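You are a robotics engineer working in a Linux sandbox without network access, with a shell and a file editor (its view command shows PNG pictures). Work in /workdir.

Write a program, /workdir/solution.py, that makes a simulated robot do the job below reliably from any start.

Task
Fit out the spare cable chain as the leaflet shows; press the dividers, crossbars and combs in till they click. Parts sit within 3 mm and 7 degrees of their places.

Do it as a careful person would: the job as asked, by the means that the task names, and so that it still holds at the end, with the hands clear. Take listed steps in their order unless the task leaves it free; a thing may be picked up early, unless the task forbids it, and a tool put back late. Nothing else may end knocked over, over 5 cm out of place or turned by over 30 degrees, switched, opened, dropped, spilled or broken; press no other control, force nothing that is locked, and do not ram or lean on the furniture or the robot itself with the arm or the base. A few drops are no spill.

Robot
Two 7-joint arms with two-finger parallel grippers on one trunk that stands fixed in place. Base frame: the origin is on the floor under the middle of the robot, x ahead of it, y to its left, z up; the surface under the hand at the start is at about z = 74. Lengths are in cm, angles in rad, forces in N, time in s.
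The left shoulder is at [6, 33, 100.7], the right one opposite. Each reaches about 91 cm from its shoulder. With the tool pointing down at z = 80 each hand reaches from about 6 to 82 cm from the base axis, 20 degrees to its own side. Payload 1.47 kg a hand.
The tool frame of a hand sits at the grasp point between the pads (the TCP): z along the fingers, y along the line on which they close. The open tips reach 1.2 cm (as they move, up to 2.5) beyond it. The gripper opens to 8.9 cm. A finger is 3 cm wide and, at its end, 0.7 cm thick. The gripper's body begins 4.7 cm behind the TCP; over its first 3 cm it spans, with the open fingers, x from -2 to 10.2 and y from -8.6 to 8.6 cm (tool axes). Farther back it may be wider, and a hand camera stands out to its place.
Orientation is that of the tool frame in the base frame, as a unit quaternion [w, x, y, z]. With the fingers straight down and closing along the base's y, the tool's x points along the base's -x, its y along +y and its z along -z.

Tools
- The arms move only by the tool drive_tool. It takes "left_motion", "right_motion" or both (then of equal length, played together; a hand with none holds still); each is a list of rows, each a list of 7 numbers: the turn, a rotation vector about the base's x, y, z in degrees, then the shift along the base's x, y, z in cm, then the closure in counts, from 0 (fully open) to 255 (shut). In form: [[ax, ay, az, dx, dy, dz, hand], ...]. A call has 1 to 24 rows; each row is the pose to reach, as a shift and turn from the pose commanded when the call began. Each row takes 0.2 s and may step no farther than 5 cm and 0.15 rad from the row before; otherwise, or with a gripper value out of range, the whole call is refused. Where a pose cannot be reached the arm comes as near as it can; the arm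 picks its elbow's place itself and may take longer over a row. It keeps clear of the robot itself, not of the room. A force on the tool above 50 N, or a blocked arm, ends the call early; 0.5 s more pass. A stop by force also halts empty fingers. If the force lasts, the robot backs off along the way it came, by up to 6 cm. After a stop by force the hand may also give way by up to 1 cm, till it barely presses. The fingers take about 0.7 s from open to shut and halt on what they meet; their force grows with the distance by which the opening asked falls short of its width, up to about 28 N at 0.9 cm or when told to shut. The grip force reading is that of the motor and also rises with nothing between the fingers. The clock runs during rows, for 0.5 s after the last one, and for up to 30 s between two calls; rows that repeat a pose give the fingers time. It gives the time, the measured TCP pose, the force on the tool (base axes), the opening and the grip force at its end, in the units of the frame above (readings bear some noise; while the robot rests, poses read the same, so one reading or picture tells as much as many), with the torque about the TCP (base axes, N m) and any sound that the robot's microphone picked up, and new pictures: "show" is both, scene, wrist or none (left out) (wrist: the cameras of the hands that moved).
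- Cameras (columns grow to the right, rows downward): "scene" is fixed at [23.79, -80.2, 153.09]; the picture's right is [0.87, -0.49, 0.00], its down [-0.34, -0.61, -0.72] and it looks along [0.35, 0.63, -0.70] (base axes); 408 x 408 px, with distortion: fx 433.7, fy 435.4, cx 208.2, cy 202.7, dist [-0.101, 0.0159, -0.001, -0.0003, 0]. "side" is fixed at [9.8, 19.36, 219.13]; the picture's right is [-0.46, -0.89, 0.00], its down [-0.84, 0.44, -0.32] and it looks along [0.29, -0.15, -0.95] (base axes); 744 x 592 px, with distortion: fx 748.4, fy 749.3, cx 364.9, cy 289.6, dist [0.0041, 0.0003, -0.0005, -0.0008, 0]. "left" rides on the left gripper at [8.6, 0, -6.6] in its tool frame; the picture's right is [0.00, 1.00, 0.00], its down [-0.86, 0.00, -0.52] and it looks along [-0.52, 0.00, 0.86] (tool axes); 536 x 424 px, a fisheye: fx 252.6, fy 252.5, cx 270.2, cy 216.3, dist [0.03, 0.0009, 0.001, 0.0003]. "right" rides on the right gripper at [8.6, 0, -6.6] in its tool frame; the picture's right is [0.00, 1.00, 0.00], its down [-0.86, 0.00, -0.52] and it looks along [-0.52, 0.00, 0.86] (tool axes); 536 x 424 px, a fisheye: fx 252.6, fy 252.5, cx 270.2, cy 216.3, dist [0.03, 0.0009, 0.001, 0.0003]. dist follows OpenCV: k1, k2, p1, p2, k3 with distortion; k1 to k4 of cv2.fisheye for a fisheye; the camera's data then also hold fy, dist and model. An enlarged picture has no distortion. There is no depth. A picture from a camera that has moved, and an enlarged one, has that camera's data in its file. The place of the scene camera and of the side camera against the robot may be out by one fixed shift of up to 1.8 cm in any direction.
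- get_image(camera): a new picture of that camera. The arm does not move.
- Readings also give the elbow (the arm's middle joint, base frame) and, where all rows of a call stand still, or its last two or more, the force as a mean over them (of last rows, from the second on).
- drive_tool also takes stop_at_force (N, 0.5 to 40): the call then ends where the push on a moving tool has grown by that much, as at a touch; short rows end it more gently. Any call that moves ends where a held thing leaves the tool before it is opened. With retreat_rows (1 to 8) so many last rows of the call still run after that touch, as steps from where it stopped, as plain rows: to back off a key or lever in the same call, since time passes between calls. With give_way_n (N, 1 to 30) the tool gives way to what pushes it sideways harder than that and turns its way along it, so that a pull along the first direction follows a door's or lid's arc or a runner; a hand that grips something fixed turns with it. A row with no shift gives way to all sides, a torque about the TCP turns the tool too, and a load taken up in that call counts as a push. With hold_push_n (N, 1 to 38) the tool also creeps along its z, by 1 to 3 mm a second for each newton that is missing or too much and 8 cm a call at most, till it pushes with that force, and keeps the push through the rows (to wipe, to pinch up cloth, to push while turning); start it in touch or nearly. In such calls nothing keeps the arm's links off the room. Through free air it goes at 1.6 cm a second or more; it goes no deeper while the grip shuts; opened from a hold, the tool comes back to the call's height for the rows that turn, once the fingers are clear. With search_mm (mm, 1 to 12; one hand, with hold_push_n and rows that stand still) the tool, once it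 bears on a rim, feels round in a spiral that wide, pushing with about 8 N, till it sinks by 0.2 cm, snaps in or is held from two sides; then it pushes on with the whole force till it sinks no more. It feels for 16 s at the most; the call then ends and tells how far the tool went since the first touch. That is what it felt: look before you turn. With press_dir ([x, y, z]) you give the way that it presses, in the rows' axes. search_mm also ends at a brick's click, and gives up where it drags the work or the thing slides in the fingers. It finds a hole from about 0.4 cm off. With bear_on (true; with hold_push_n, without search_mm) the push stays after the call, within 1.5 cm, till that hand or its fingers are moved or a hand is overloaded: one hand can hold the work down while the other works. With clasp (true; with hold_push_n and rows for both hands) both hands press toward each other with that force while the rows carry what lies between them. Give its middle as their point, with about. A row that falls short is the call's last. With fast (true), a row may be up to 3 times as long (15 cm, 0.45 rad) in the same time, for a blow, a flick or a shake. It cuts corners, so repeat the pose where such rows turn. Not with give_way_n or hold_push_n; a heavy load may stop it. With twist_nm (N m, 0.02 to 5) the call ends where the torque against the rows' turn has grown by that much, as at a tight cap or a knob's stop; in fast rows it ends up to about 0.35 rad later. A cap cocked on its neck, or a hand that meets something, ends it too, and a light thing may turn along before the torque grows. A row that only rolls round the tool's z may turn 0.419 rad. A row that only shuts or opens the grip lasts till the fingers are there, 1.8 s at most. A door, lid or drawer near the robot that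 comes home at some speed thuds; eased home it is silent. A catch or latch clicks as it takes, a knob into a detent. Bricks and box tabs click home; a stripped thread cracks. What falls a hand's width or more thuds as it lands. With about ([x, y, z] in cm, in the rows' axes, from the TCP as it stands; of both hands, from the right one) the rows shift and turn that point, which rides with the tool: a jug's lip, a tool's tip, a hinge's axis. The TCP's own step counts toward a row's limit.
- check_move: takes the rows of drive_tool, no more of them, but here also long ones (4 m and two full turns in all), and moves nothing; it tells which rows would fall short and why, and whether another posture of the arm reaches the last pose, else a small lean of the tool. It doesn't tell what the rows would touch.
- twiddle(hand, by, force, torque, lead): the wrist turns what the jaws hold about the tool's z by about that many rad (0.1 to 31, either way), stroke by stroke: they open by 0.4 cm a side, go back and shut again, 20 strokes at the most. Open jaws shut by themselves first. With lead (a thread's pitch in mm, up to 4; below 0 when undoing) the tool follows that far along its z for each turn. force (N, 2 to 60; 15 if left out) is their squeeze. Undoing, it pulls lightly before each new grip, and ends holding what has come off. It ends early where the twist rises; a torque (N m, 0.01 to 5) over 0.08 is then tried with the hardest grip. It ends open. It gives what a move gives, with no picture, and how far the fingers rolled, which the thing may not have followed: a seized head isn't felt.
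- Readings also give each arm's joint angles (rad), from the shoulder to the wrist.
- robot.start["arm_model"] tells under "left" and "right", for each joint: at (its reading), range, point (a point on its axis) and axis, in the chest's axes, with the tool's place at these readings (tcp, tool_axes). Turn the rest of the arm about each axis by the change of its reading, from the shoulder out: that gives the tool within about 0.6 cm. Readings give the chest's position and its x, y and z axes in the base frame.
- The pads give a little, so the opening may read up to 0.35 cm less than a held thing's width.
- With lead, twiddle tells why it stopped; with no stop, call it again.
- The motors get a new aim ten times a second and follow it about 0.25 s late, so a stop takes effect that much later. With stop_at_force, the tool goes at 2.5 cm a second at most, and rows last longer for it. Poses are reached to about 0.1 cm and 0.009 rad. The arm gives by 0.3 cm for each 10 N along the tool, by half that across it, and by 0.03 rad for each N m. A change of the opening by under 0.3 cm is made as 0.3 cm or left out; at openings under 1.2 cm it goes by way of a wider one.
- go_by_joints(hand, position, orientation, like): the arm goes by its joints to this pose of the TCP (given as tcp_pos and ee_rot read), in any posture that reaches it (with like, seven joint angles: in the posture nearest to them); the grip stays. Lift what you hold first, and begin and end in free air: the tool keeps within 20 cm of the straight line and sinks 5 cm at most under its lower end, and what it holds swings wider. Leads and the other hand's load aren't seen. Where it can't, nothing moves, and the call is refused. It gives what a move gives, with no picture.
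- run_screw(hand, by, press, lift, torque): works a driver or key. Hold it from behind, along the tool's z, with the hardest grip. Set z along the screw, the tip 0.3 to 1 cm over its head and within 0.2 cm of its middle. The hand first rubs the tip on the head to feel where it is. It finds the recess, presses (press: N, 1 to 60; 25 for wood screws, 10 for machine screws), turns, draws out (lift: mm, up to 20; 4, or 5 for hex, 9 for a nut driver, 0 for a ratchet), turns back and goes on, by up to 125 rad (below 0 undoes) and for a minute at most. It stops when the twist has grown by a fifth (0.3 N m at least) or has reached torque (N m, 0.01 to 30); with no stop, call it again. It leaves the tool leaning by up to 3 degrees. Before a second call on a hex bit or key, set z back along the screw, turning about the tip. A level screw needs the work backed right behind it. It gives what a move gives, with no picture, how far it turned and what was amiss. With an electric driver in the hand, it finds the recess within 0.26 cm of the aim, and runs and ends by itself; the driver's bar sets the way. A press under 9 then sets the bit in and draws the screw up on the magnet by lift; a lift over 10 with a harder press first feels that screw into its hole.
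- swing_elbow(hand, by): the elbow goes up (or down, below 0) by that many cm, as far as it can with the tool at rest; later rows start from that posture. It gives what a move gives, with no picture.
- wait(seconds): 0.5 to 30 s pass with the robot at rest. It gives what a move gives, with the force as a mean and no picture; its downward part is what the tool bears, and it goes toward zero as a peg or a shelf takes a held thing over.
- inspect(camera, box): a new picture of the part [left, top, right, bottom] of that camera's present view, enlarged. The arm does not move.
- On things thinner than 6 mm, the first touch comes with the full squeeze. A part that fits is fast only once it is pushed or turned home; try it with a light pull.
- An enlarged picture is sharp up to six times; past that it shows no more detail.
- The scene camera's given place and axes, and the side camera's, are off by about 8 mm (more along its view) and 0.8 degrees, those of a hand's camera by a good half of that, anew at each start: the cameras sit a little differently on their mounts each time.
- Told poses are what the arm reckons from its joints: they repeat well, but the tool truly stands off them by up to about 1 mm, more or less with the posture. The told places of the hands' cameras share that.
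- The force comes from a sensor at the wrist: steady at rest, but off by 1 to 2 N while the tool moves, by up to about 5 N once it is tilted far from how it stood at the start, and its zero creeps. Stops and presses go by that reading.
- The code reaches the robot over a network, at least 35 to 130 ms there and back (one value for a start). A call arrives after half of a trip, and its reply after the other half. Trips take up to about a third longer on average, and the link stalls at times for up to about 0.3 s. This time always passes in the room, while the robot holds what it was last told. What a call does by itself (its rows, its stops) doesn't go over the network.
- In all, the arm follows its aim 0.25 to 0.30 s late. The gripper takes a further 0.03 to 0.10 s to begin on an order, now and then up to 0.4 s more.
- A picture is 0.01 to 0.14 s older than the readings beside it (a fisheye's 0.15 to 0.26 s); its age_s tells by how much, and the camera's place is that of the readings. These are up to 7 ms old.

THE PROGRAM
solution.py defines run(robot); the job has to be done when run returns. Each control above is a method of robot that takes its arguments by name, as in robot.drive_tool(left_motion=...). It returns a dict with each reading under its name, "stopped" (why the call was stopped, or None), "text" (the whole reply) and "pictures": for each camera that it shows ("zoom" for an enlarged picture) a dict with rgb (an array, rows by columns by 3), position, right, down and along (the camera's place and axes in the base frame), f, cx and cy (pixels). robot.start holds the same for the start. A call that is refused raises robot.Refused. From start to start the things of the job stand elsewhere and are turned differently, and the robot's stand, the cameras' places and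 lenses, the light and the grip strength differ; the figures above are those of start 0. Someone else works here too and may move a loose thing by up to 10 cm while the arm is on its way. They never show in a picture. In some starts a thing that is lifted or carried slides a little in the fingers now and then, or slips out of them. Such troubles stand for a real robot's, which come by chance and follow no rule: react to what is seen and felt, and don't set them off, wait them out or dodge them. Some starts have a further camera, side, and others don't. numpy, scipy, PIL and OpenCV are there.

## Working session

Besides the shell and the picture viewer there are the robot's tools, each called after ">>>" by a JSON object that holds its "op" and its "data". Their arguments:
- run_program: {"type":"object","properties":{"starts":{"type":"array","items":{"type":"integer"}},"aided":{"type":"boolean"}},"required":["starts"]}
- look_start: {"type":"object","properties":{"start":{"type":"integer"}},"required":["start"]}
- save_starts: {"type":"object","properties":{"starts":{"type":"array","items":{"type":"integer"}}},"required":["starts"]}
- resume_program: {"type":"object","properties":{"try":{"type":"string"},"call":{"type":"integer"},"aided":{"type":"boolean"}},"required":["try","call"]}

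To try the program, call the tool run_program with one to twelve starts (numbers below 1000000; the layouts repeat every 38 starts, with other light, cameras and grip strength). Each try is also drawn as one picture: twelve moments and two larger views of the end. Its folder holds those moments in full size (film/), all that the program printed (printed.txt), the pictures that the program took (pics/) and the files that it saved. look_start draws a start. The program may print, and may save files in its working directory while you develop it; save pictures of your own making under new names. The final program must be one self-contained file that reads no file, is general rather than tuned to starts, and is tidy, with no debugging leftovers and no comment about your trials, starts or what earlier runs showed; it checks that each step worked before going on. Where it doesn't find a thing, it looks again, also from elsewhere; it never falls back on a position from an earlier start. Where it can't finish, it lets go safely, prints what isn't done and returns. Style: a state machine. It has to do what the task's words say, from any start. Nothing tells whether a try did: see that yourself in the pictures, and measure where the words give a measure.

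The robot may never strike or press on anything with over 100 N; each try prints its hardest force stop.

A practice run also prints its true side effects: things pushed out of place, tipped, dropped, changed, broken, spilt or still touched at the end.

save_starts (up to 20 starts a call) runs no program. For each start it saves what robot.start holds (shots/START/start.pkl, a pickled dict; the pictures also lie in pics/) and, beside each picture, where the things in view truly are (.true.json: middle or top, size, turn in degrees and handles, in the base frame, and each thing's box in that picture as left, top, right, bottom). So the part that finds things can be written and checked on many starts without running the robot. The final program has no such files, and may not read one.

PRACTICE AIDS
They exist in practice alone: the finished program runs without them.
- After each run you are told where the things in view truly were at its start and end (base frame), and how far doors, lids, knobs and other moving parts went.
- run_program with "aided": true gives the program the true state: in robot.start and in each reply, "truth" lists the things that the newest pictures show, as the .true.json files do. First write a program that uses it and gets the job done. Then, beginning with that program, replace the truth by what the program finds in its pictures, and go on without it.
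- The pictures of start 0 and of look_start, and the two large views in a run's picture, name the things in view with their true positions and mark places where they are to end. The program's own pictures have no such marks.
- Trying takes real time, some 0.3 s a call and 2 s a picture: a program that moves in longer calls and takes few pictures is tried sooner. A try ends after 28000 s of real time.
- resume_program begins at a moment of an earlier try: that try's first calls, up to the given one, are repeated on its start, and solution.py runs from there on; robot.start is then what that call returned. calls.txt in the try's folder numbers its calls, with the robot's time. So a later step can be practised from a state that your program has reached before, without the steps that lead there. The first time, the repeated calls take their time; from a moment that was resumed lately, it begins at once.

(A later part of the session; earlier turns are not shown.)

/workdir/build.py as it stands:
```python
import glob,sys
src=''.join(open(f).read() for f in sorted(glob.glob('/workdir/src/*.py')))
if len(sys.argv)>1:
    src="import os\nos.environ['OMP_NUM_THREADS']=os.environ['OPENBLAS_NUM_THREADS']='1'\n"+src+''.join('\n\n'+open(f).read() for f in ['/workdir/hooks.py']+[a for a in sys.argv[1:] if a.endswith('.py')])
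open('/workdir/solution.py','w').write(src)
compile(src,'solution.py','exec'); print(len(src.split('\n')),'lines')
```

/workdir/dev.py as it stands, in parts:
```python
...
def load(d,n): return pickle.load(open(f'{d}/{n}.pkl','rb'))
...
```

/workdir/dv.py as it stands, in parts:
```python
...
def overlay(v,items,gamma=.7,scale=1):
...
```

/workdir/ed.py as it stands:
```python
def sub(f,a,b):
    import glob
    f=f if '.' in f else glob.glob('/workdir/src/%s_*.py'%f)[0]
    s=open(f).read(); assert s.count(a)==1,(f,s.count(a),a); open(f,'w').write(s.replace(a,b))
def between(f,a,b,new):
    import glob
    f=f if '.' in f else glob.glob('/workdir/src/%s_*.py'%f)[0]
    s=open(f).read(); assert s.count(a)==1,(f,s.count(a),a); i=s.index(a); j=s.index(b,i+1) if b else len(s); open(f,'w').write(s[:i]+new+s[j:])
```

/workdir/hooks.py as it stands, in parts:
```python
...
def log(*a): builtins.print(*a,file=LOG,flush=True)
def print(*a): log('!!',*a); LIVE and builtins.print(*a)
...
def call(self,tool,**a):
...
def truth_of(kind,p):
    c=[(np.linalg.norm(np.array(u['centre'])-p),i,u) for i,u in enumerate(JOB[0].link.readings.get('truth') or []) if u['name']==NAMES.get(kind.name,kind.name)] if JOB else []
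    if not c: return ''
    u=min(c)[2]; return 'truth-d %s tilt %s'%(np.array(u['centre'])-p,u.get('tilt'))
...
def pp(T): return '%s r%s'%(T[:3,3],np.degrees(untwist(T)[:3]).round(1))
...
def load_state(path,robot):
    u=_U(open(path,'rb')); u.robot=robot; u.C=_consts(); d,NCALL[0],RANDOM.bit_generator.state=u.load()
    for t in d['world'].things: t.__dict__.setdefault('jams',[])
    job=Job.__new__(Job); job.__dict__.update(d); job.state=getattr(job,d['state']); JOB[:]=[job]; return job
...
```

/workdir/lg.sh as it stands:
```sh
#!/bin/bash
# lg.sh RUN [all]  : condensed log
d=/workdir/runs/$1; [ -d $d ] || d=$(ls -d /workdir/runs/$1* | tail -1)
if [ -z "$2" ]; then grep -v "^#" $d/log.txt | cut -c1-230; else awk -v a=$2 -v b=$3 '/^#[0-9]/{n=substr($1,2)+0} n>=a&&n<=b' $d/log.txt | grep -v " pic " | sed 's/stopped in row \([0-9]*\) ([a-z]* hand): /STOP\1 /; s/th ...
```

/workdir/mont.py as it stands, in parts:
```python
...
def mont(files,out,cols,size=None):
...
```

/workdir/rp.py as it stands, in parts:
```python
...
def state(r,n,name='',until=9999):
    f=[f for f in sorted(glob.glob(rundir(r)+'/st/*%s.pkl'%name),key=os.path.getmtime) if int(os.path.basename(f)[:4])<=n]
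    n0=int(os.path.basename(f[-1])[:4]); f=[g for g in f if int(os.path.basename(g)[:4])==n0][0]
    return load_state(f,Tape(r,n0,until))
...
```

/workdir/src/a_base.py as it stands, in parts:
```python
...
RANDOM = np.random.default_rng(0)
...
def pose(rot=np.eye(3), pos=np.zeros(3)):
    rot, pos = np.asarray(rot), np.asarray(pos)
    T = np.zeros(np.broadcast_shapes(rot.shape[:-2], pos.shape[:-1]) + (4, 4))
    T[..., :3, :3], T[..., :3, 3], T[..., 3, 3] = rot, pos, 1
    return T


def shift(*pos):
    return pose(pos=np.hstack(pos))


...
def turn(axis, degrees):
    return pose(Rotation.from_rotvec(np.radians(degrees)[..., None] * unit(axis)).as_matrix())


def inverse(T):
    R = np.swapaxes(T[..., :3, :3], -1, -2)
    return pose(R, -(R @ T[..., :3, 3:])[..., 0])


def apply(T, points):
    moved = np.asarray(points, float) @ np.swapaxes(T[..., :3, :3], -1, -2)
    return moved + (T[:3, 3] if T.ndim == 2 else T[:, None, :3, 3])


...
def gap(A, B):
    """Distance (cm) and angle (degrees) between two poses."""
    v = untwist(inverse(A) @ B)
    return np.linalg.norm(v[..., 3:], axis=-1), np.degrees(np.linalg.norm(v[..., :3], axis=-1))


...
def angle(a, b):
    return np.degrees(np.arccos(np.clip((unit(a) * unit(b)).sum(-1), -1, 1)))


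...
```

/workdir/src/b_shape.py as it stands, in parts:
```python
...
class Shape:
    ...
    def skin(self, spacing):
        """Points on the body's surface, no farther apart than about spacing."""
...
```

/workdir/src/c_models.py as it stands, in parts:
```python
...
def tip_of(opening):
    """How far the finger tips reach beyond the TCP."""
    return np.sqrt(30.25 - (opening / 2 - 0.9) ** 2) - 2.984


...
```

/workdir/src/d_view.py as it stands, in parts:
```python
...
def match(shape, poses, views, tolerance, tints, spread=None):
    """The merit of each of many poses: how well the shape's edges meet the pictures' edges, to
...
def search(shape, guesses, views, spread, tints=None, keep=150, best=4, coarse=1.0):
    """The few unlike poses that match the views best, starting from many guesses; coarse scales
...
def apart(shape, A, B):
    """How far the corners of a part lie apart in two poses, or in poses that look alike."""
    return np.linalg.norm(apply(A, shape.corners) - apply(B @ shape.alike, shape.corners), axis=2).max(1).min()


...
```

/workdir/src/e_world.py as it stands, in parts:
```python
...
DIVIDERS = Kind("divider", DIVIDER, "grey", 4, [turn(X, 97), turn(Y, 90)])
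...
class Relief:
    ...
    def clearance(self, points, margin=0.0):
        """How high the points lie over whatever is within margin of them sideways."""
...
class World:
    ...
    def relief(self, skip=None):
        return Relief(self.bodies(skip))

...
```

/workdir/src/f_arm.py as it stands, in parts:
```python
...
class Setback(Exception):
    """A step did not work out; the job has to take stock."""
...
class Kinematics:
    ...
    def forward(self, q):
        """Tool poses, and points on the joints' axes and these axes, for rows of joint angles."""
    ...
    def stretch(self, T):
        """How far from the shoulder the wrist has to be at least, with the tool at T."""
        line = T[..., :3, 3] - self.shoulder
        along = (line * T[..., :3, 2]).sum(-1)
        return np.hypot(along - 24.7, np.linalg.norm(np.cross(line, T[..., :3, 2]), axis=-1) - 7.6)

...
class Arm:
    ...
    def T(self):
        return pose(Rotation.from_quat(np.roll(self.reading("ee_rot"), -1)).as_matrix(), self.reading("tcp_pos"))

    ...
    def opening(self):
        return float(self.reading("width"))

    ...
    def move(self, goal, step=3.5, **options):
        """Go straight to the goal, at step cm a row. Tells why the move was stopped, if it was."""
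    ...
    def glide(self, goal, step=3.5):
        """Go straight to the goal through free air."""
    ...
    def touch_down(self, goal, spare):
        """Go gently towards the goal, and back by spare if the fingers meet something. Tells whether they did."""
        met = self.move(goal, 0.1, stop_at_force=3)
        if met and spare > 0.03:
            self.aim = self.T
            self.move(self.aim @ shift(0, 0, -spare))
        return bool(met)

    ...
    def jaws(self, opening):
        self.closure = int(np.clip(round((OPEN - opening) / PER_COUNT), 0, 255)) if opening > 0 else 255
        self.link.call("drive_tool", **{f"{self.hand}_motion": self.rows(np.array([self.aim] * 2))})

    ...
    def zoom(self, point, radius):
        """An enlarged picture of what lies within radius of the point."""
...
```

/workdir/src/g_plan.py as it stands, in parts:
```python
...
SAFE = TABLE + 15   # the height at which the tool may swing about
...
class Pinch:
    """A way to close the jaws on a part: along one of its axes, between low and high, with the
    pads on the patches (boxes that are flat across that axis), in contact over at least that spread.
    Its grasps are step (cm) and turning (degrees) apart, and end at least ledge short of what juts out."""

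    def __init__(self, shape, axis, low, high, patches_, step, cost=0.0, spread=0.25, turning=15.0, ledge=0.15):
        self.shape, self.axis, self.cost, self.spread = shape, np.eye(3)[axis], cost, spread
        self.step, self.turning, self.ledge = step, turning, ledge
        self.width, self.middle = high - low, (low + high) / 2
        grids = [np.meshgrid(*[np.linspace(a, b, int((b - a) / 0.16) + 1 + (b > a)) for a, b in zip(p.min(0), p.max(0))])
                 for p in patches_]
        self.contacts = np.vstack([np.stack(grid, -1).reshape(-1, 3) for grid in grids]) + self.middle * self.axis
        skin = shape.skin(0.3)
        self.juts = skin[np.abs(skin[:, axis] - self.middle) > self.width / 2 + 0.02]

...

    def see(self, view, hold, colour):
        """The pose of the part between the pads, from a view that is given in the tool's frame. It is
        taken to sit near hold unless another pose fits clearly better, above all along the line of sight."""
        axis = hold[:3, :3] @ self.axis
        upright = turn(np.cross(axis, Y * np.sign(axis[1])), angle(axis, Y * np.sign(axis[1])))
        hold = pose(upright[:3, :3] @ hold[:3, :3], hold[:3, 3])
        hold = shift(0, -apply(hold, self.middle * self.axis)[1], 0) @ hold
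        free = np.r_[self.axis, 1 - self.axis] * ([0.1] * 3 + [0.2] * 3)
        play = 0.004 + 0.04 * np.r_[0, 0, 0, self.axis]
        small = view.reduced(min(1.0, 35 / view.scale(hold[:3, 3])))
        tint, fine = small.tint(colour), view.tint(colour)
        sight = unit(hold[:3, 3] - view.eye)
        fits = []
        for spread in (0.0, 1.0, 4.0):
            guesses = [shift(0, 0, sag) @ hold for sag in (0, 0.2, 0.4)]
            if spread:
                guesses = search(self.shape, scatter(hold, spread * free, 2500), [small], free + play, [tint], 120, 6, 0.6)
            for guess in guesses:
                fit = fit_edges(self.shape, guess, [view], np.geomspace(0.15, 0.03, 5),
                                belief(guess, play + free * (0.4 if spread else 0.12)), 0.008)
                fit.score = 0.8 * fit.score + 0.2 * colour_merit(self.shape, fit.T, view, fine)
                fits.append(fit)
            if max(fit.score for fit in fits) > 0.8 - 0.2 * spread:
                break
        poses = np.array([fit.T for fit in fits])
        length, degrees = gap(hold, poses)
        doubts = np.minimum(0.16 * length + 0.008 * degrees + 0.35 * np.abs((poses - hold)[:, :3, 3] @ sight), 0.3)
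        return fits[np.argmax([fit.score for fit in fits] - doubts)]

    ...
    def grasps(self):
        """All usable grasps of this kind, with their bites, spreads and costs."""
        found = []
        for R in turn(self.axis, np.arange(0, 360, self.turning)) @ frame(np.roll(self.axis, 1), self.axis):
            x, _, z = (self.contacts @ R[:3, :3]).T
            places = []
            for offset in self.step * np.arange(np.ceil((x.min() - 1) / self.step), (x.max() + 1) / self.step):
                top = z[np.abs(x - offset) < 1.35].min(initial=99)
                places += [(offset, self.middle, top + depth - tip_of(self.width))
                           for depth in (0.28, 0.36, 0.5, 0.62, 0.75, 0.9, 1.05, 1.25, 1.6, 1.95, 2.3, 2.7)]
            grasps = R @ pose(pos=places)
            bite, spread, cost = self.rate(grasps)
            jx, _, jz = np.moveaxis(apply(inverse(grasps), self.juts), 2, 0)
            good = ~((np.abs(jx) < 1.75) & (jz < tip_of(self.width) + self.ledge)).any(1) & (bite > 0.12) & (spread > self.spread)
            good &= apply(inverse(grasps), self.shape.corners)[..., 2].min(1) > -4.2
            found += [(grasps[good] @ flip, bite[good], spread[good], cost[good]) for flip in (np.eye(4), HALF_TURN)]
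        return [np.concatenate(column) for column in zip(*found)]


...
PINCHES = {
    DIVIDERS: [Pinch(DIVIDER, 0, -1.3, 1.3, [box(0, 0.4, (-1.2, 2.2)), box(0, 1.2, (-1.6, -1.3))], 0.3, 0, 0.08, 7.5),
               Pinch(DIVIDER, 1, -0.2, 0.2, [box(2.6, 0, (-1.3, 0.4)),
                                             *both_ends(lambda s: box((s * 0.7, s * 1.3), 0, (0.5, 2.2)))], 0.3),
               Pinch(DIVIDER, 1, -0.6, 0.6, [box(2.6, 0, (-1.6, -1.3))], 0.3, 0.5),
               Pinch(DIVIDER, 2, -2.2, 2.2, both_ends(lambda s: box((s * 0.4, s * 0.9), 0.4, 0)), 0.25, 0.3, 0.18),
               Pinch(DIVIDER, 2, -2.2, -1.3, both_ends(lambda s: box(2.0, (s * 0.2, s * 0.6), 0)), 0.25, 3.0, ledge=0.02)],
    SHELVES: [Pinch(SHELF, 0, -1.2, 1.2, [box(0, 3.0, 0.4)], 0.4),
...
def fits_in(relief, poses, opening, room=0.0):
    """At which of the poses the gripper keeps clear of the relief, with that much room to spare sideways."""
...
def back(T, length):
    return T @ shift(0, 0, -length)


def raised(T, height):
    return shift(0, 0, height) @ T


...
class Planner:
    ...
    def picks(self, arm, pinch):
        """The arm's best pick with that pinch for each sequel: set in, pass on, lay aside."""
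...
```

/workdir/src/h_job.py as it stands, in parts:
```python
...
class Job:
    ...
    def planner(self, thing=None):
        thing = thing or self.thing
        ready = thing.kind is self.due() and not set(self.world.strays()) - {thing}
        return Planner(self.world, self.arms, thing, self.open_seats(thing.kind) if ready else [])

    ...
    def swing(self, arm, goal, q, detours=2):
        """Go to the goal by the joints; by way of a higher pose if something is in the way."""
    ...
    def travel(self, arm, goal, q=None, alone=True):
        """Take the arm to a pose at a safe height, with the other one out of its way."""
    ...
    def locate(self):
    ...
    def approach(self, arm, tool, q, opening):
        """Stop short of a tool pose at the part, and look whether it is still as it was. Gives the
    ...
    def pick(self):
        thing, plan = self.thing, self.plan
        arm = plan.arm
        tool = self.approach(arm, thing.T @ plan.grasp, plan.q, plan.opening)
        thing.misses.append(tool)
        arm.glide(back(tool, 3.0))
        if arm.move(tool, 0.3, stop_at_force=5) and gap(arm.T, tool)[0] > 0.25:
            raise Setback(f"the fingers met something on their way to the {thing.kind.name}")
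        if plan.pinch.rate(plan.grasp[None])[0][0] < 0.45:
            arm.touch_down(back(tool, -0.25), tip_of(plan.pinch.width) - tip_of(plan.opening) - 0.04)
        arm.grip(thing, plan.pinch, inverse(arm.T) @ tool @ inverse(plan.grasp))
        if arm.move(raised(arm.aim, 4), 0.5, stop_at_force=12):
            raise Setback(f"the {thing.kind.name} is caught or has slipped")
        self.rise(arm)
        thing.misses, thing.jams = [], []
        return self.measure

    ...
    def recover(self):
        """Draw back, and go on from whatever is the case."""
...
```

```bash
cd /workdir && ./lg.sh 026_start21 728 806 | grep -E "^#|==" | grep -v "go_by" | cut -c1-150 | awk '/heard|==|sf|hold_push/ || NR<22'; ./lg.sh 026_start5 775 786 | cut -c1-130;  ./lg.sh 026_start29 86 91 | cut -c1-130
```

```text
#730 950 drive r 2  [61.57, -11.19, 84.83] F [-0.2, 0.7, 1.0] w 2.21 27.6 
== insert crossbar call 732 cpu 66 setbacks 1
#733 952 drive r 1  [61.59, -11.15, 82.7] F [0.2, 0.5, 0.8] w 2.21 27.5 
#734 955 drive r 11 {sf: 5} [61.55, -11.15, 82.3] F [-0.3, 0.7, 2.0] w 2.21 27.9 STOP8 force
#735 962 drive r 1 {'hold_push_n': 8, 'search_mm': 5, 'press_dir': [0, 0, -1]} [61.46, -11.25, 81.65] F [-0.3, 1.1, 1.4] w 2.21 27.8 STOP1 it sank and
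== press crossbar call 735 cpu 66 setbacks 1
#736 963 drive r 1  [61.47, -11.23, 81.63] F [1.5, 0.4, 4.4] w 2.21 27.4 
#737 964 drive r 1  [61.35, -11.26, 81.49] F [2.9, 1.6, 8.1] w 2.21 27.8 
#738 964 drive r 1  [61.26, -11.27, 81.46] F [3.1, 1.8, 13.5] w 2.21 27.9  heard: pop
#739 965 drive r 1  [61.19, -11.25, 81.4] F [4.4, 2.0, 17.8] w 2.21 28.4 
#740 966 drive r 1  [61.19, -11.25, 81.4] F [4.4, 1.6, 22.9] w 2.21 28.2 
#741 967 drive r 1  [61.19, -11.24, 81.39] F [4.9, 1.4, 27.9] w 2.21 27.3 
#742 968 drive r 1  [61.35, -11.27, 81.36] F [9.3, 3.7, 28.4] w 2.21 28.3  heard: snap
#743 969 drive r 3  [61.42, -11.2, 81.36] F [-3.1, -1.3, 11.1] w 2.21 27.9 
== let_go crossbar call 743 cpu 66 setbacks 1
#744 971 drive r 2  [61.42, -11.21, 81.36] F [-0.1, 0.4, 1.0] w 2.76 0.1 
#745 972 drive r 3  [61.49, -11.12, 83.31] F [-0.2, 0.6, 0.7] w 2.76 0.0 
#746 973 drive r 1  [61.45, -11.29, 83.92] F [-0.3, 0.6, 0.9] w 2.76 0.1 
== check crossbar call 746 cpu 66 setbacks 1
#747 974 drive r 2  [61.49, -11.14, 88.79] F [-0.3, 0.8, 0.5] w 2.76 0.0 
== choose crossbar call 749 cpu 66 setbacks 0
== revisit crossbar call 749 cpu 66 setbacks 0
== push crossbar call 756 cpu 66 setbacks 0
#764 993 drive r 10 {sf: 5} [61.51, -17.51, 82.26] F [-0.5, 0.6, 1.3] w 0.0 22.8 STOP9 force
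== check crossbar call 774 cpu 66 setbacks 0
== choose crossbar call 777 cpu 66 setbacks 0
== revisit crossbar call 777 cpu 66 setbacks 0
== push crossbar call 784 cpu 67 setbacks 0
#793 1024 drive r 10 {sf: 5} [61.6, -5.14, 82.28] F [-0.2, 0.9, 1.3] w 0.0 22.5 STOP10 force
== check crossbar call 803 cpu 67 setbacks 0
== choose crossbar call 806 cpu 67 setbacks 0
== revisit divider call 806 cpu 67 setbacks 0
#775 983 drive l 1  [60.5, 13.78, 80.27] F [0.1, -0.2, -0.7] w 1.2 27.9 
#776 985 drive l 11 {sf: 5} [60.54, 13.72, 79.72] F [-1.6, 0.0, -0.2] w 1.2 28.1 STOP8 force
#777 1003 drive l 1 {'hold_push_n': 8, 'search_mm': 5, 'press_dir': [0, 0, -1]} [60.35, 13.73, 79.37] F [0.3, -1.1, 8.5] w 1.2 27.
== press comb call 777 cpu 56 setbacks 0
#778 1004 drive l 1  [60.35, 13.72, 79.37] F [0.5, -0.1, 7.2] w 1.2 28.0 
#779 1004 drive l 1  [60.34, 13.71, 79.36] F [2.1, -0.4, 10.3] w 1.2 27.7 
#780 1005 drive l 1  [60.34, 13.72, 79.36] F [3.7, -2.2, 14.4] w 1.2 27.9 
#781 1006 drive l 1  [60.35, 13.74, 79.35] F [4.3, -1.5, 19.4] w 1.2 28.3 
#782 1007 drive l 1  [60.33, 13.72, 79.35] F [5.6, -1.2, 21.6] w 1.2 27.8 
#783 1008 drive l 1  [60.33, 13.72, 79.35] F [5.5, -2.5, 26.5] w 1.2 28.0 
#784 1009 drive l 1  [60.32, 13.7, 79.09] F [-0.4, -0.3, 0.2] w 1.2 28.6 STOP1 the force on the tool passed its limit at 50 N (the
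#785 1010 drive l 1  [60.32, 13.7, 79.1] F [0.1, -0.3, 0.1] w 1.2 28.6  stops so far: 1, the hardest at 50 N
== let_go comb call 785 cpu 56 setbacks 0
#786 1011 drive l 2  [60.31, 13.7, 79.09] F [-0.1, 0.1, 0.0] w 1.85 0.0  stops so far: 1, the hardest at 50 N
#86 86 drive r 2  [54.51, -3.91, 81.38] F [0.0, 0.2, -0.5] w 2.24 0.1 
#87 89 drive r 11 {sf: 5} [54.42, -3.62, 78.53] F [0.1, -0.8, 2.1] w 2.24 0.4 
#88 90 drive r 3 {sf: 3} [54.39, -3.6, 78.53] F [-0.3, -0.2, 0.9] w 2.24 0.3 STOP3 force
#89 92 drive r 2  [54.47, -3.63, 78.83] F [0.1, 0.1, 1.5] w 0.0 16.9 STOP2 the force on the tool passed its limit at 50 N (the rea
#90 93 drive r 2  [54.48, -3.61, 78.72] F [0.0, 0.0, -0.2] w 2.28 0.1  stops so far: 1, the hardest at 50 N
!! pick: the jaws shut to 0.0 cm on the divider, not to 0.9
== recover divider call 90 cpu 11 setbacks 1
#91 94 drive r 4  [54.57, -3.93, 81.69] F [-0.2, -0.1, -0.3] w 2.28 0.1  stops so far: 1, the hardest at 50 N
```

```bash
cd /workdir && cat > sc.py <<'EOF'
import re,glob,sys,collections,numpy as np
D=collections.defaultdict(list)
for f in sorted(glob.glob('runs/02[2-9]_*/log.txt')+glob.glob('runs/0[3-9]*_*/log.txt')):
    kind=st=None
    for l in open(f):
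        if l.startswith('=='): w=l.split(); st,kind,call=w[1],w[2],w[4] if len(w)>4 else ''
        m=re.match(r'\s+(relocate True|verify|see) ([\d.]+).*truth-d \[(.*?)\] tilt (\d+)',l)
        if m:
            d=np.linalg.norm([float(x) for x in m[3].split()]); t=re.search(r'\] tilt (\d+) truth',l)
            dt=abs(int(t[1])-int(m[4])) if t else 0
            if kind=='shelf': dt=min(dt,180-dt)
            D[m[1][:3],kind,st if m[1]=='verify' and st=='check' else ''].append((float(m[2]),d,dt,f[5:-8],call))
for k,v in sorted(D.items()):
    s=np.array([x[0] for x in v]); bad=[x for x in v if x[1]>.45 or x[2]>12]
    print(k,len(v),np.percentile(s,[0,2,10,50]).round(2),'bad',len(bad),' '.join('%.2f/%.1f/%d:%s@%s'%x for x in bad[:5] if k[0]!='see' or x[1]<3))
EOF
python sc.py
```

```text
('rel', 'comb', '') 61 [0.75 0.75 0.78 0.84] bad 0 
('rel', 'crossbar', '') 140 [0.56 0.66 0.74 0.85] bad 3 0.56/2.1/0:025_start24@553 0.77/0.6/3:025_start36@621 0.62/0.5/180:026_start21@685
('rel', 'divider', '') 239 [0.55 0.59 0.71 0.79] bad 3 0.59/0.2/15:022_start24@273 0.58/0.1/14:022_start24@736 0.61/0.1/16:022_start24@966
('rel', 'shelf', '') 44 [0.79 0.8  0.82 0.86] bad 0 
('see', 'comb', '') 161 [0.6  0.67 0.8  0.87] bad 0 
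('see', 'crossbar', '') 236 [0.62 0.7  0.75 0.83] bad 5 0.70/0.9/0:025_start36@640 0.76/0.7/0:026_start21@704 0.71/0.6/0:026_start21@706 0.79/0.7/0:026_start21@721 0.85/0.8/0:026_start21@725
('see', 'divider', '') 428 [0.36 0.56 0.64 0.75] bad 19 0.66/0.5/0:022_start12@224 0.73/0.5/0:022_start12@226 0.64/0.5/0:022_start12@328 0.54/0.6/0:022_start12@387 0.67/0.7/0:022_start12@390
('see', 'shelf', '') 177 [0.66 0.74 0.8  0.89] bad 0 
('ver', 'comb', '') 61 [0.69 0.74 0.82 0.87] bad 0 
('ver', 'comb', 'check') 38 [0.8  0.8  0.82 0.89] bad 0 
('ver', 'crossbar', '') 127 [0.46 0.61 0.77 0.92] bad 3 0.46/1.9/0:025_start24@563 0.80/0.9/0:025_start36@629 0.52/0.5/0:026_start21@693
('ver', 'crossbar', 'check') 105 [0.75 0.79 0.84 0.91] bad 0 
('ver', 'divider', '') 240 [0.49 0.63 0.73 0.83] bad 2 0.71/0.5/0:022_start12@351 0.77/0.6/0:026_start1@423
('ver', 'divider', 'check') 96 [0.76 0.8  0.84 0.88] bad 0 
('ver', 'shelf', '') 44 [0.9  0.91 0.93 0.95] bad 0 
('ver', 'shelf', 'check') 44 [0.91 0.94 0.95 0.97] bad 0 
```

```bash
cd /workdir && cat > pk2.py <<'EOF'
import re,glob,sys,collections
D=collections.defaultdict(list)
for f in sorted(g for g in glob.glob('runs/*/log.txt') if int(g[5:8])>=int(sys.argv[1])):
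    L=open(f).read().split('\n== ')
    for i,b in enumerate(L):
        if b.startswith('pick'):
            m=re.search(r'pick \w+ (\w+) pinch(\d) cost ([\d.]+) gap ([\d.]+) tilt (\d+) bite ([\d.]+)',L[i-1]); kind=b.split()[1]
            if not m: continue
            t=re.search(r'truth-d (\[.*?\]) tilt (\d+)',b); e=re.search('!! (.*)',b+L[i+1]+(L[i+2] if len(L)>i+2 and L[i+1].startswith('meas') else ''))
            D[kind,m[2],float(m[6])<.45].append((f[5:-8],b.split()[3],m[4],m[5],m[6],t and (re.sub(' +',' ',t[1]),t[2]),e and e[1][:48]))
for k,v in sorted(D.items()):
    bad=[x for x in v if x[-1]]; print(k,len(v),'bad',len(bad))
    for x in v if k[2] else bad: print('     ',*x)
EOF
python pk2.py 24
```

```text
('comb', '1', False) 31 bad 3
      025_start4 758 1.3 0 0.63 ('[ 0.08 -0.03 0.06]', '90') pick: the jaws shut to 0.0 cm on the comb, not t
      026_start33 775 1.3 0 0.63 ('[-0.02 -0.04 0.01]', '90') pick: the comb is caught or has slippedrecover c
      026_start9 105 1.3 0 0.78 ('[ 0.12 -0.1 0.09]', '90') pick: the left arm was stopped: stopped in row 3
('comb', '2', False) 13 bad 1
      025_start36 732 1.3 60 0.93 ('[ 0.05 -0.12 0.04]', '90') pick: the comb is caught or has slippedrecover c
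('crossbar', '0', False) 94 bad 7
      026_start21 676 1.3 0 0.63 ('[0.02 0. 0.09]', '0') pick: the fingers met something on their way to 
      026_start25 581 1.3 0 0.63 ('[0.09 0. 0.03]', '0') pick: the fingers met something on their way to 
      026_start31 554 1.3 60 1.13 ('[-0.03 -0.01 0.08]', '0') hand_over: the left arm finds no free way
      026_start31 581 1.3 60 1.48 ('[-0.11 0.01 0.09]', '0') hand_over: the left arm finds no free way
      026_start31 607 1.3 60 1.48 ('[-0.09 0.07 0.09]', '0') hand_over: the left arm finds no free way
      026_start31 635 1.3 60 1.48 ('[-0.03 -0.03 0.09]', '0') hand_over: the left arm finds no free way
      026_start9 620 1.3 0 1.13 ('[ 0.05 -0.06 0.09]', '0') carry: the left arm was stopped: stopped (left h
('crossbar', '0', True) 1 bad 0
      026_start9 816 0.8 15 0.38 ('[-0.02 -0.12 0.14]', '180') None
('divider', '0', False) 81 bad 3
      026_start1 244 1.3 0 0.93 ('[ 0.11 -0. -0.06]', '97') pick: the divider is caught or has slippedrecove
      026_start15 105 0.5 7 0.50 ('[-0.04 0.19 -0.03]', '97') pick: the fingers met something on their way to 
      026_start33 368 1.3 6 0.78 ('[-0.06 0.01 0.18]', '69') pick: the fingers met something on their way to 
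('divider', '0', True) 5 bad 0
      025_start0 349 0.5 0 0.24 ('[ 0.12 0.08 -0.07]', '97') None
      026_start1 464 0.5 2 0.24 ('[0.02 0.08 0.08]', '76') None
      026_start29 366 0.8 30 0.38 ('[ 0.05 -0.11 0.01]', '97') None
      026_start33 153 0.8 1 0.38 ('[ 0.01 -0.02 0.02]', '97') None
      026_start9 384 0.5 22 0.38 ('[ 0.04 0.02 -0.08]', '98') None
('divider', '1', False) 1 bad 0
('divider', '3', False) 3 bad 0
('divider', '3', True) 3 bad 0
      025_start34 373 1.3 17 0.16 ('[ 0.04 0.03 -0.03]', '97') None
      026_start21 348 1.3 12 0.38 ('[-0.12 -0.03 -0.05]', '98') None
      026_start5 80 0.8 17 0.38 ('[0.09 0.1 0.01]', '97') None
('divider', '4', True) 13 bad 8
      024_start24 183 1.3 20 0.24 ('[ 0.02 -0.05 0.12]', '111') None
      025_start20 108 1.3 7 0.24 ('[ 0.03 0.16 -0.05]', '98') hand_over: the left arm was stopped: stopped in 
      025_start24 107 1.3 20 0.24 ('[ 0.02 -0.02 0.01]', '111') None
      025_start34 81 0.5 16 0.24 ('[0.02 0.02 0.07]', '74') None
      025_start34 261 1.3 7 0.24 ('[0.06 0.16 0.15]', '91') pick: the jaws shut to 0.0 cm on the divider, no
      025_start34 303 1.3 7 0.24 ('[ 0.08 0.03 -0.03]', '97') measure: the divider is not seen in the handreco
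      026_start21 329 1.3 11 0.24 ('[-0.01 0. 0.05]', '98') pick: the jaws shut to 0.3 cm on the divider, no
      026_start29 80 1.3 8 0.24 ('[ 0.15 -0.04 0.08]', '97') pick: the jaws shut to 0.0 cm on the divider, no
      026_start29 99 1.3 8 0.24 ('[ 0.06 -0.08 0.01]', '98') None
      026_start29 281 1.3 11 0.24 ('[ 0.06 -0.04 0.19]', '98') pick: the jaws shut to 0.0 cm on the divider, no
      026_start29 300 1.3 10 0.24 ('[ 0.05 -0.07 0.22]', '98') pick: the jaws shut to 0.0 cm on the divider, no
      026_start29 344 1.3 7 0.24 ('[ 0.02 -0.04 0. ]', '97') pick: the jaws shut to 0.0 cm on the divider, no
      026_start31 81 1.3 12 0.24 ('[-0.01 0.07 0.06]', '103') None
('shelf', '0', False) 34 bad 0
('shelf', '0', True) 2 bad 0
      026_start25 345 1.3 0 0.24 ('[ 0.03 -0.04 0.07]', '0') None
      026_start25 403 1.3 0 0.24 ('[ 0.04 -0.06 0.02]', '0') None
```

```bash
cd /workdir && cat > x.py <<'EOF'
def run(robot):
    job=load_state(RES,robot); thing=job.thing
    for k,tilt in enumerate((12,18,12,7,18,12,7,18,12)):
        P=job.planner(); P.seats=[]; thing.misses=[]
        ps=[p for a in job.arms for p in P.picks(a,PINCHES[DIVIDERS][4])]
        if not ps: log('no pick'); break
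        plan=min(ps,key=lambda p:p.cost); arm=plan.arm; pinch=plan.pinch
        g=plan.grasp; piv=apply(g,np.array([0,0,tip_of(.9)]))+0.45*Z
        ax=g[:3,0]; c=[shift(piv)@turn(ax,s*tilt)@shift(-piv)@g for s in (1,-1)]
        g=max(c,key=lambda G:G[2,2])
        try:
            tool=job.approach(arm,thing.T@g,plan.q,1.7)
            arm.glide(back(tool,3.0)); arm.move(back(tool,0.1),0.3,stop_at_force=5)
            arm.touch_down(back(tool,-0.35),0.0); T0=arm.T
            arm.jaws(0); w=[arm.opening]
            if arm.opening>.2:
                arm.move(raised(arm.aim,1.0),0.5); robot.wait(seconds=6); arm.link.call('wait',seconds=1); w+=[arm.opening]
                tr=truth_of(thing.kind,thing.place) if arm.zoom(thing.place,4) else 0
                arm.move(T0,0.2,stop_at_force=4)
            else: tr=''
            print('tilt',tilt,'tool tilt %.0f'%angle(tool[:3,2],-Z),'part %.0f'%angle(thing.T[:3,2],Z),w,tr)
            arm.jaws(1.7); arm.glide(back(arm.aim,4)); job.locate()
        except Setback as e: print(e); job.recover()
RES='/workdir/runs/026_start29/st/0080_decide.pkl'
EOF
python build.py x.py; ls runs/026_start29/st | grep -E "^(0080|0281)"
```

```text
2456 lines
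0080_decide.pkl
0080_pick.pkl
0281_decide.pkl
0281_pick.pkl
```

>>> {"op": "resume_program", "data": {"try": "026_start29", "call": 80, "aided": true}}

```text
start 29: the program ran to its end; ended at 373 s after 218 calls; force stops 0; side effects: none; picture: runs/027_start29/film.png
truly, at the start (base frame, cm): chain shelf middle [64.8, -16.0, 76.1], turned -90.0 degrees; chain shelf middle [64.7, -22.6, 76.1], turned -90.0 degrees; chain divider middle [53.4, -5.3, 75.6], turned 9.0 degrees; chain divider middle [34.1, -3.2, 74.4], turned -37.0 degrees; chain divider middle [47.6, 7.1, 74.7], turned -34.0 degrees; chain divider middle [75.3, -13.5, 74.4], turned -30.0 degrees; chain crossbar middle [64.8, 47.6, 74.7], turned -149.0 degrees; chain crossbar middle [74.4, 34.4, 74.7], turned -77.0 degrees; chain crossbar middle [91.8, 39.9, 74.7], turned 90.0 degrees; chain crossbar middle [42.2, 34.4, 74.7], turned -146.0 degrees; chain crossbar middle [51.7, 39.0, 74.7], turned -157.0 degrees; tie comb middle [45.3, -2.0, 74.8], turned 168.0 degrees; tie comb middle [65.8, 24.5, 74.9], turned 0.0 degrees; divider holder middle [58.0, -19.3, 74.9], turned -90.0 degrees; comb holder middle [71.0, 10.0, 74.8], turned -90.0 degrees
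truly, at the end (base frame, cm): chain shelf middle [64.8, -16.0, 76.1], turned -90.0 degrees; chain shelf middle [64.7, -22.6, 76.1], turned -90.0 degrees; chain divider middle [53.4, -5.0, 75.6], turned 9.0 degrees; chain divider middle [34.1, -3.2, 74.4], turned -37.0 degrees; chain divider middle [47.6, 7.1, 74.7], turned -34.0 degrees; chain divider middle [75.3, -13.5, 74.4], turned -30.0 degrees; chain crossbar middle [64.8, 47.6, 74.7], turned -149.0 degrees; chain crossbar middle [74.4, 34.4, 74.7], turned -77.0 degrees; chain crossbar middle [91.8, 39.9, 74.7], turned 90.0 degrees; chain crossbar middle [42.2, 34.4, 74.7], turned -146.0 degrees; chain crossbar middle [51.7, 39.0, 74.7], turned -157.0 degrees; tie comb middle [45.3, -2.0, 74.8], turned 168.0 degrees; tie comb middle [65.8, 24.5, 74.9], turned 0.0 degrees; divider holder middle [58.0, -19.3, 74.9], turned -90.0 degrees; comb holder middle [71.0, 10.0, 74.8], turned -90.0 degrees; cable chain leaflet middle [91.1, 7.5, 87.3], turned -87.0 degrees
tilt 12 tool tilt 6 part 97 [0.96, 0.96] truth-d [ 0.09 -0.05  1.08] tilt 96
tilt 18 tool tilt 11 part 96 [0.96, 0.96] truth-d [-0.05  0.01  1.21] tilt 89
tilt 12 tool tilt 6 part 97 [0.92, 0.92] truth-d [-0.05 -0.02  1.22] tilt 90
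tilt 7 tool tilt 3 part 97 [0.92, 0.92] truth-d [-0.01  0.06  1.12] tilt 99
tilt 18 tool tilt 12 part 97 [1.0, 1.0] truth-d [ 0.04 -0.07  1.15] tilt 93
tilt 12 tool tilt 5 part 97 [0.96, 0.96] truth-d [-0.06  0.05  1.12] tilt 98
tilt 7 tool tilt 2 part 97 [0.92, 0.92] truth-d [-0.01 -0.05  1.11] tilt 98
tilt 18 tool tilt 12 part 97 [0.96, 0.96] truth-d [-0.02 -0.01  1.2 ] tilt 91
tilt 12 tool tilt 6 part 97 [0.96, 0.96] truth-d [-0.02 -0.    1.12] tilt 96
```

```bash
cd /workdir && python - <<'EOF'
from ed import *
sub('g','turning=15.0, ledge=0.15):','turning=15.0, skew=0.0):')
sub('g','self.step, self.turning, self.ledge = step, turning, ledge','self.step, self.turning, self.skew = step, turning, skew')
sub('g','''and turning (degrees) apart, and end at least ledge short of what juts out."""''','''and turning (degrees) apart. With a skew (degrees), the finger at high
    stands on a ledge of the part, and the other one reaches deeper."""''')
sub('g','''        axis = hold[:3, :3] @ self.axis
        upright = turn(np.cross(axis, Y * np.sign(axis[1])), angle(axis, Y * np.sign(axis[1])))
        hold = pose(upright[:3, :3] @ hold[:3, :3], hold[:3, 3])
        hold = shift(0, -apply(hold, self.middle * self.axis)[1], 0) @ hold
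''','''        if not self.skew:
            axis = hold[:3, :3] @ self.axis
            upright = turn(np.cross(axis, Y * np.sign(axis[1])), angle(axis, Y * np.sign(axis[1])))
            hold = pose(upright[:3, :3] @ hold[:3, :3], hold[:3, 3])
            hold = shift(0, -apply(hold, self.middle * self.axis)[1], 0) @ hold
''')
sub('g','play = 0.004 + 0.04 * np.r_[0, 0, 0, self.axis]','play = 0.004 + 0.04 * np.r_[0, 0, 0, self.axis] + 0.008 * self.skew')
sub('g','''            good = ~((np.abs(jx) < 1.75) & (jz < tip_of(self.width) + self.ledge)).any(1) & (bite > 0.12) & (spread > self.spread)
''','''            good = ~((np.abs(jx) < 1.75) & (jz < tip_of(self.width) + (0.02 if self.skew else 0.15))).any(1)
            good &= (bite > 0.12) & (spread > self.spread)
''')
sub('g','''            found += [(grasps[good] @ flip, bite[good]''','''            found += [(grasps[good] @ skewed @ flip, bite[good]''')
sub('g','''        found = []
        for R in turn(self.axis''','''        edge = shift(0, self.width / 2, tip_of(self.width))
        found, skewed = [], edge @ turn(X, -self.skew) @ inverse(edge)
        for R in turn(self.axis''')
sub('g','0.25, 3.0, ledge=0.02','0.25, 2.0, skew=11')
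sub('g','''    def see(self''','''    def dip(self, opening):
        """How much nearer the finger tips come to the ground as the jaws shut from that opening."""
        return tip_of(self.width) - tip_of(opening) + (opening - self.width) / 2 * np.tan(np.radians(self.skew))

    def see(self''')
sub('h','''back(tool, -0.25), tip_of(plan.pinch.width) - tip_of(plan.opening) - 0.04)''','''back(tool, -0.3), plan.pinch.dip(plan.opening) - 0.05)''')
EOF
cat > t.py <<'EOF'
exec(open('rp.py').read())
job=state('026_31',566,'hand_over'); arm=job.arm
_, pinch, taking, (part, q, qt) = job.plan; goal=part@inverse(arm.hold)
poses = arm.joints.forward(np.linspace(arm.q, q, 24))[0]; relief=job.world.relief(arm.load)
print(arm.q,q); print(poses[::3,:3,3]); print(fits_in(relief, raised(poses, -1.5), arm.opening, 1.0)*1)
print(relief.clearance(apply(poses @ arm.hold, arm.load.shape.skin(1.0)), 1.2).min(1).round(1))
print([pp(t.T) for t in job.world.things if t.kind.name=='leaflet'], arm.joints.stretch(poses).round(1))
EOF
python t.py
```

```text
!! [-0.55  1.08  0.43  1.01  0.82  0.76 -1.67] [ 0.09  0.35  0.2   1.73  0.69  1.27 -1.45]
!! [[84.99 45.56 88.93]
 [83.46 37.39 90.31]
 [80.81 29.99 91.49]
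 [77.25 23.46 92.51]
 [72.95 17.87 93.42]
 [68.1  13.22 94.26]
 [62.84  9.49 95.04]
 [57.31  6.67 95.79]]
!! [1 1 1 1 1 1 1 1 1 1 1 1 1 1 1 1 1 1 1 1 1 1 1 1]
!! [11.9 12.2 -9.1 -7.4 -5.2 -3.1 -0.7  1.8  4.3  6.9  9.6 12.5 12.7 12.5 12.6 12.7 12.8 11.6  8.9  9.1  9.2  9.3  9.4  9.5]
!! ['[88.85 10.47 74.01] r[-0.1 -0.1  1.5]'] [61.4 61.1 60.8 60.4 60.  59.6 59.2 58.8 58.4 58.  57.5 57.  56.5 56.  55.5 55.  54.4 53.9 53.3 52.7 52.1 51.5 50.9 50.2]
```

```bash
cd /workdir && python - <<'EOF'
from ed import *
between('h','    def swing(self, arm, goal, q, detours=2):','    def travel(','''    def swing(self, arm, goal, q):
        """Go to the goal by the joints; by way of another posture if something is in the way."""
        joints, relief = arm.joints, self.world.relief(arm.load)

        def clear(first, last):
            poses = joints.forward(np.linspace(first, last, 24))[0][2:-2]
            load = apply(poses @ arm.hold, arm.load.shape.skin(1.0)) if arm.load else poses[:, :3, 3]
            return (relief.clearance(load, 1.2).min() > 1.5
                    and fits_in(relief, raised(poses, -1.5), arm.opening, 1.0).all())

        vias = RANDOM.normal(arm.q + RANDOM.uniform(0.1, 0.9, (600, 1)) * (q - arm.q), RANDOM.uniform(0.1, 0.5, (600, 1)))
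        vias = np.clip(vias, joints.low + 0.2, joints.high - 0.2)
        stops = joints.forward(vias)[0]
        costs = sum(gap(T, stops)[0] + 10 * np.linalg.norm(vias - angles, axis=1) for T, angles in ((arm.T, arm.q), (goal, q)))
        usable = (stops[:, 2, 3] > SAFE + 3) & (stops[:, 0, 3] > 32) & (joints.stretch(stops) < joints.SPAN - 1)
        ways = [[]] + [[(stops[k], vias[k])] for k in np.argsort(costs) if usable[k]]
        refusals = 0
        for way in ways:
            way = way + [(goal, q)]
            postures = [arm.q] + [angles for _, angles in way]
            if refusals < 5 and all(map(clear, postures, postures[1:])):
                try:
                    for T, angles in way:
                        arm.swing(T, angles)
                    return
                except Refusal:
                    refusals += 1
        raise Setback(f"the {arm.hand} arm finds no free way")

''')
EOF
cat > t.py <<'EOF'
exec(open('rp.py').read())
job=state('026_31',566,'hand_over'); arm=job.arm
_, pinch, taking, (part, q, qt) = job.plan; goal=part@inverse(arm.hold)
arm.swing=lambda T,a: print(pp(T),a); t0=time.time(); job.swing(arm,goal,q); print(time.time()-t0)
ims=[]
for r,n in (('025_24',553),('025_36',621),('026_21',685)):
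    job=state(r,n,'locate'); T0=job.thing.T.copy(); V=[]
    _r=World.relocate
    def rel(self,thing,views): V.append(views); return _r(self,thing,views)
    World.relocate=rel
    job.locate(); World.relocate=_r
    for v in V[-1]: ims.append(overlay(v,[(job.thing.shape,job.thing.T)],.8,400/v.size.max())[:400,:400])
mont(ims,'v/a.png',3)
EOF
python t.py | grep -v "^#" | cut -c1-200
```

```text
!! [76.09 43.96 94.83] r[129.4 -62.1  59.4] [-0.47  0.74  0.13  1.27  0.9   1.1  -1.69]
!! [53.52  5.25 96.27] r[104.3 -92.4  16. ] [ 0.09  0.35  0.2   1.73  0.69  1.27 -1.45]
!! 0.09279465675354004
== locate crossbar call 553 cpu 1 setbacks 0.5
    relocate True 0.57 d[-2.31 -0.34  0.01] r[ -0.   -0.  153.1] at [81.64 40.72 74.69] tilt 0 truth-d [ 0.86 -1.82  0.01] tilt 0 (0.9s)
== locate crossbar call 621 cpu 2 setbacks 0.5
    relocate True 0.88 d[-0.27 -1.12 -0.09] r[ -1.9   2.5 -19.6] at [84.34 30.53 74.58] tilt 3 truth-d [0.06 0.07 0.12] tilt 0 (0.3s)
== locate crossbar call 685 cpu 3 setbacks 1
    relocate True 0.87 d[-4.45  4.19  0.01] r[-0.  -0.  -0.1] at [63.23 40.15 74.68] tilt 0 truth-d [-0.03  0.05  0.02] tilt 0 (0.3s)
```

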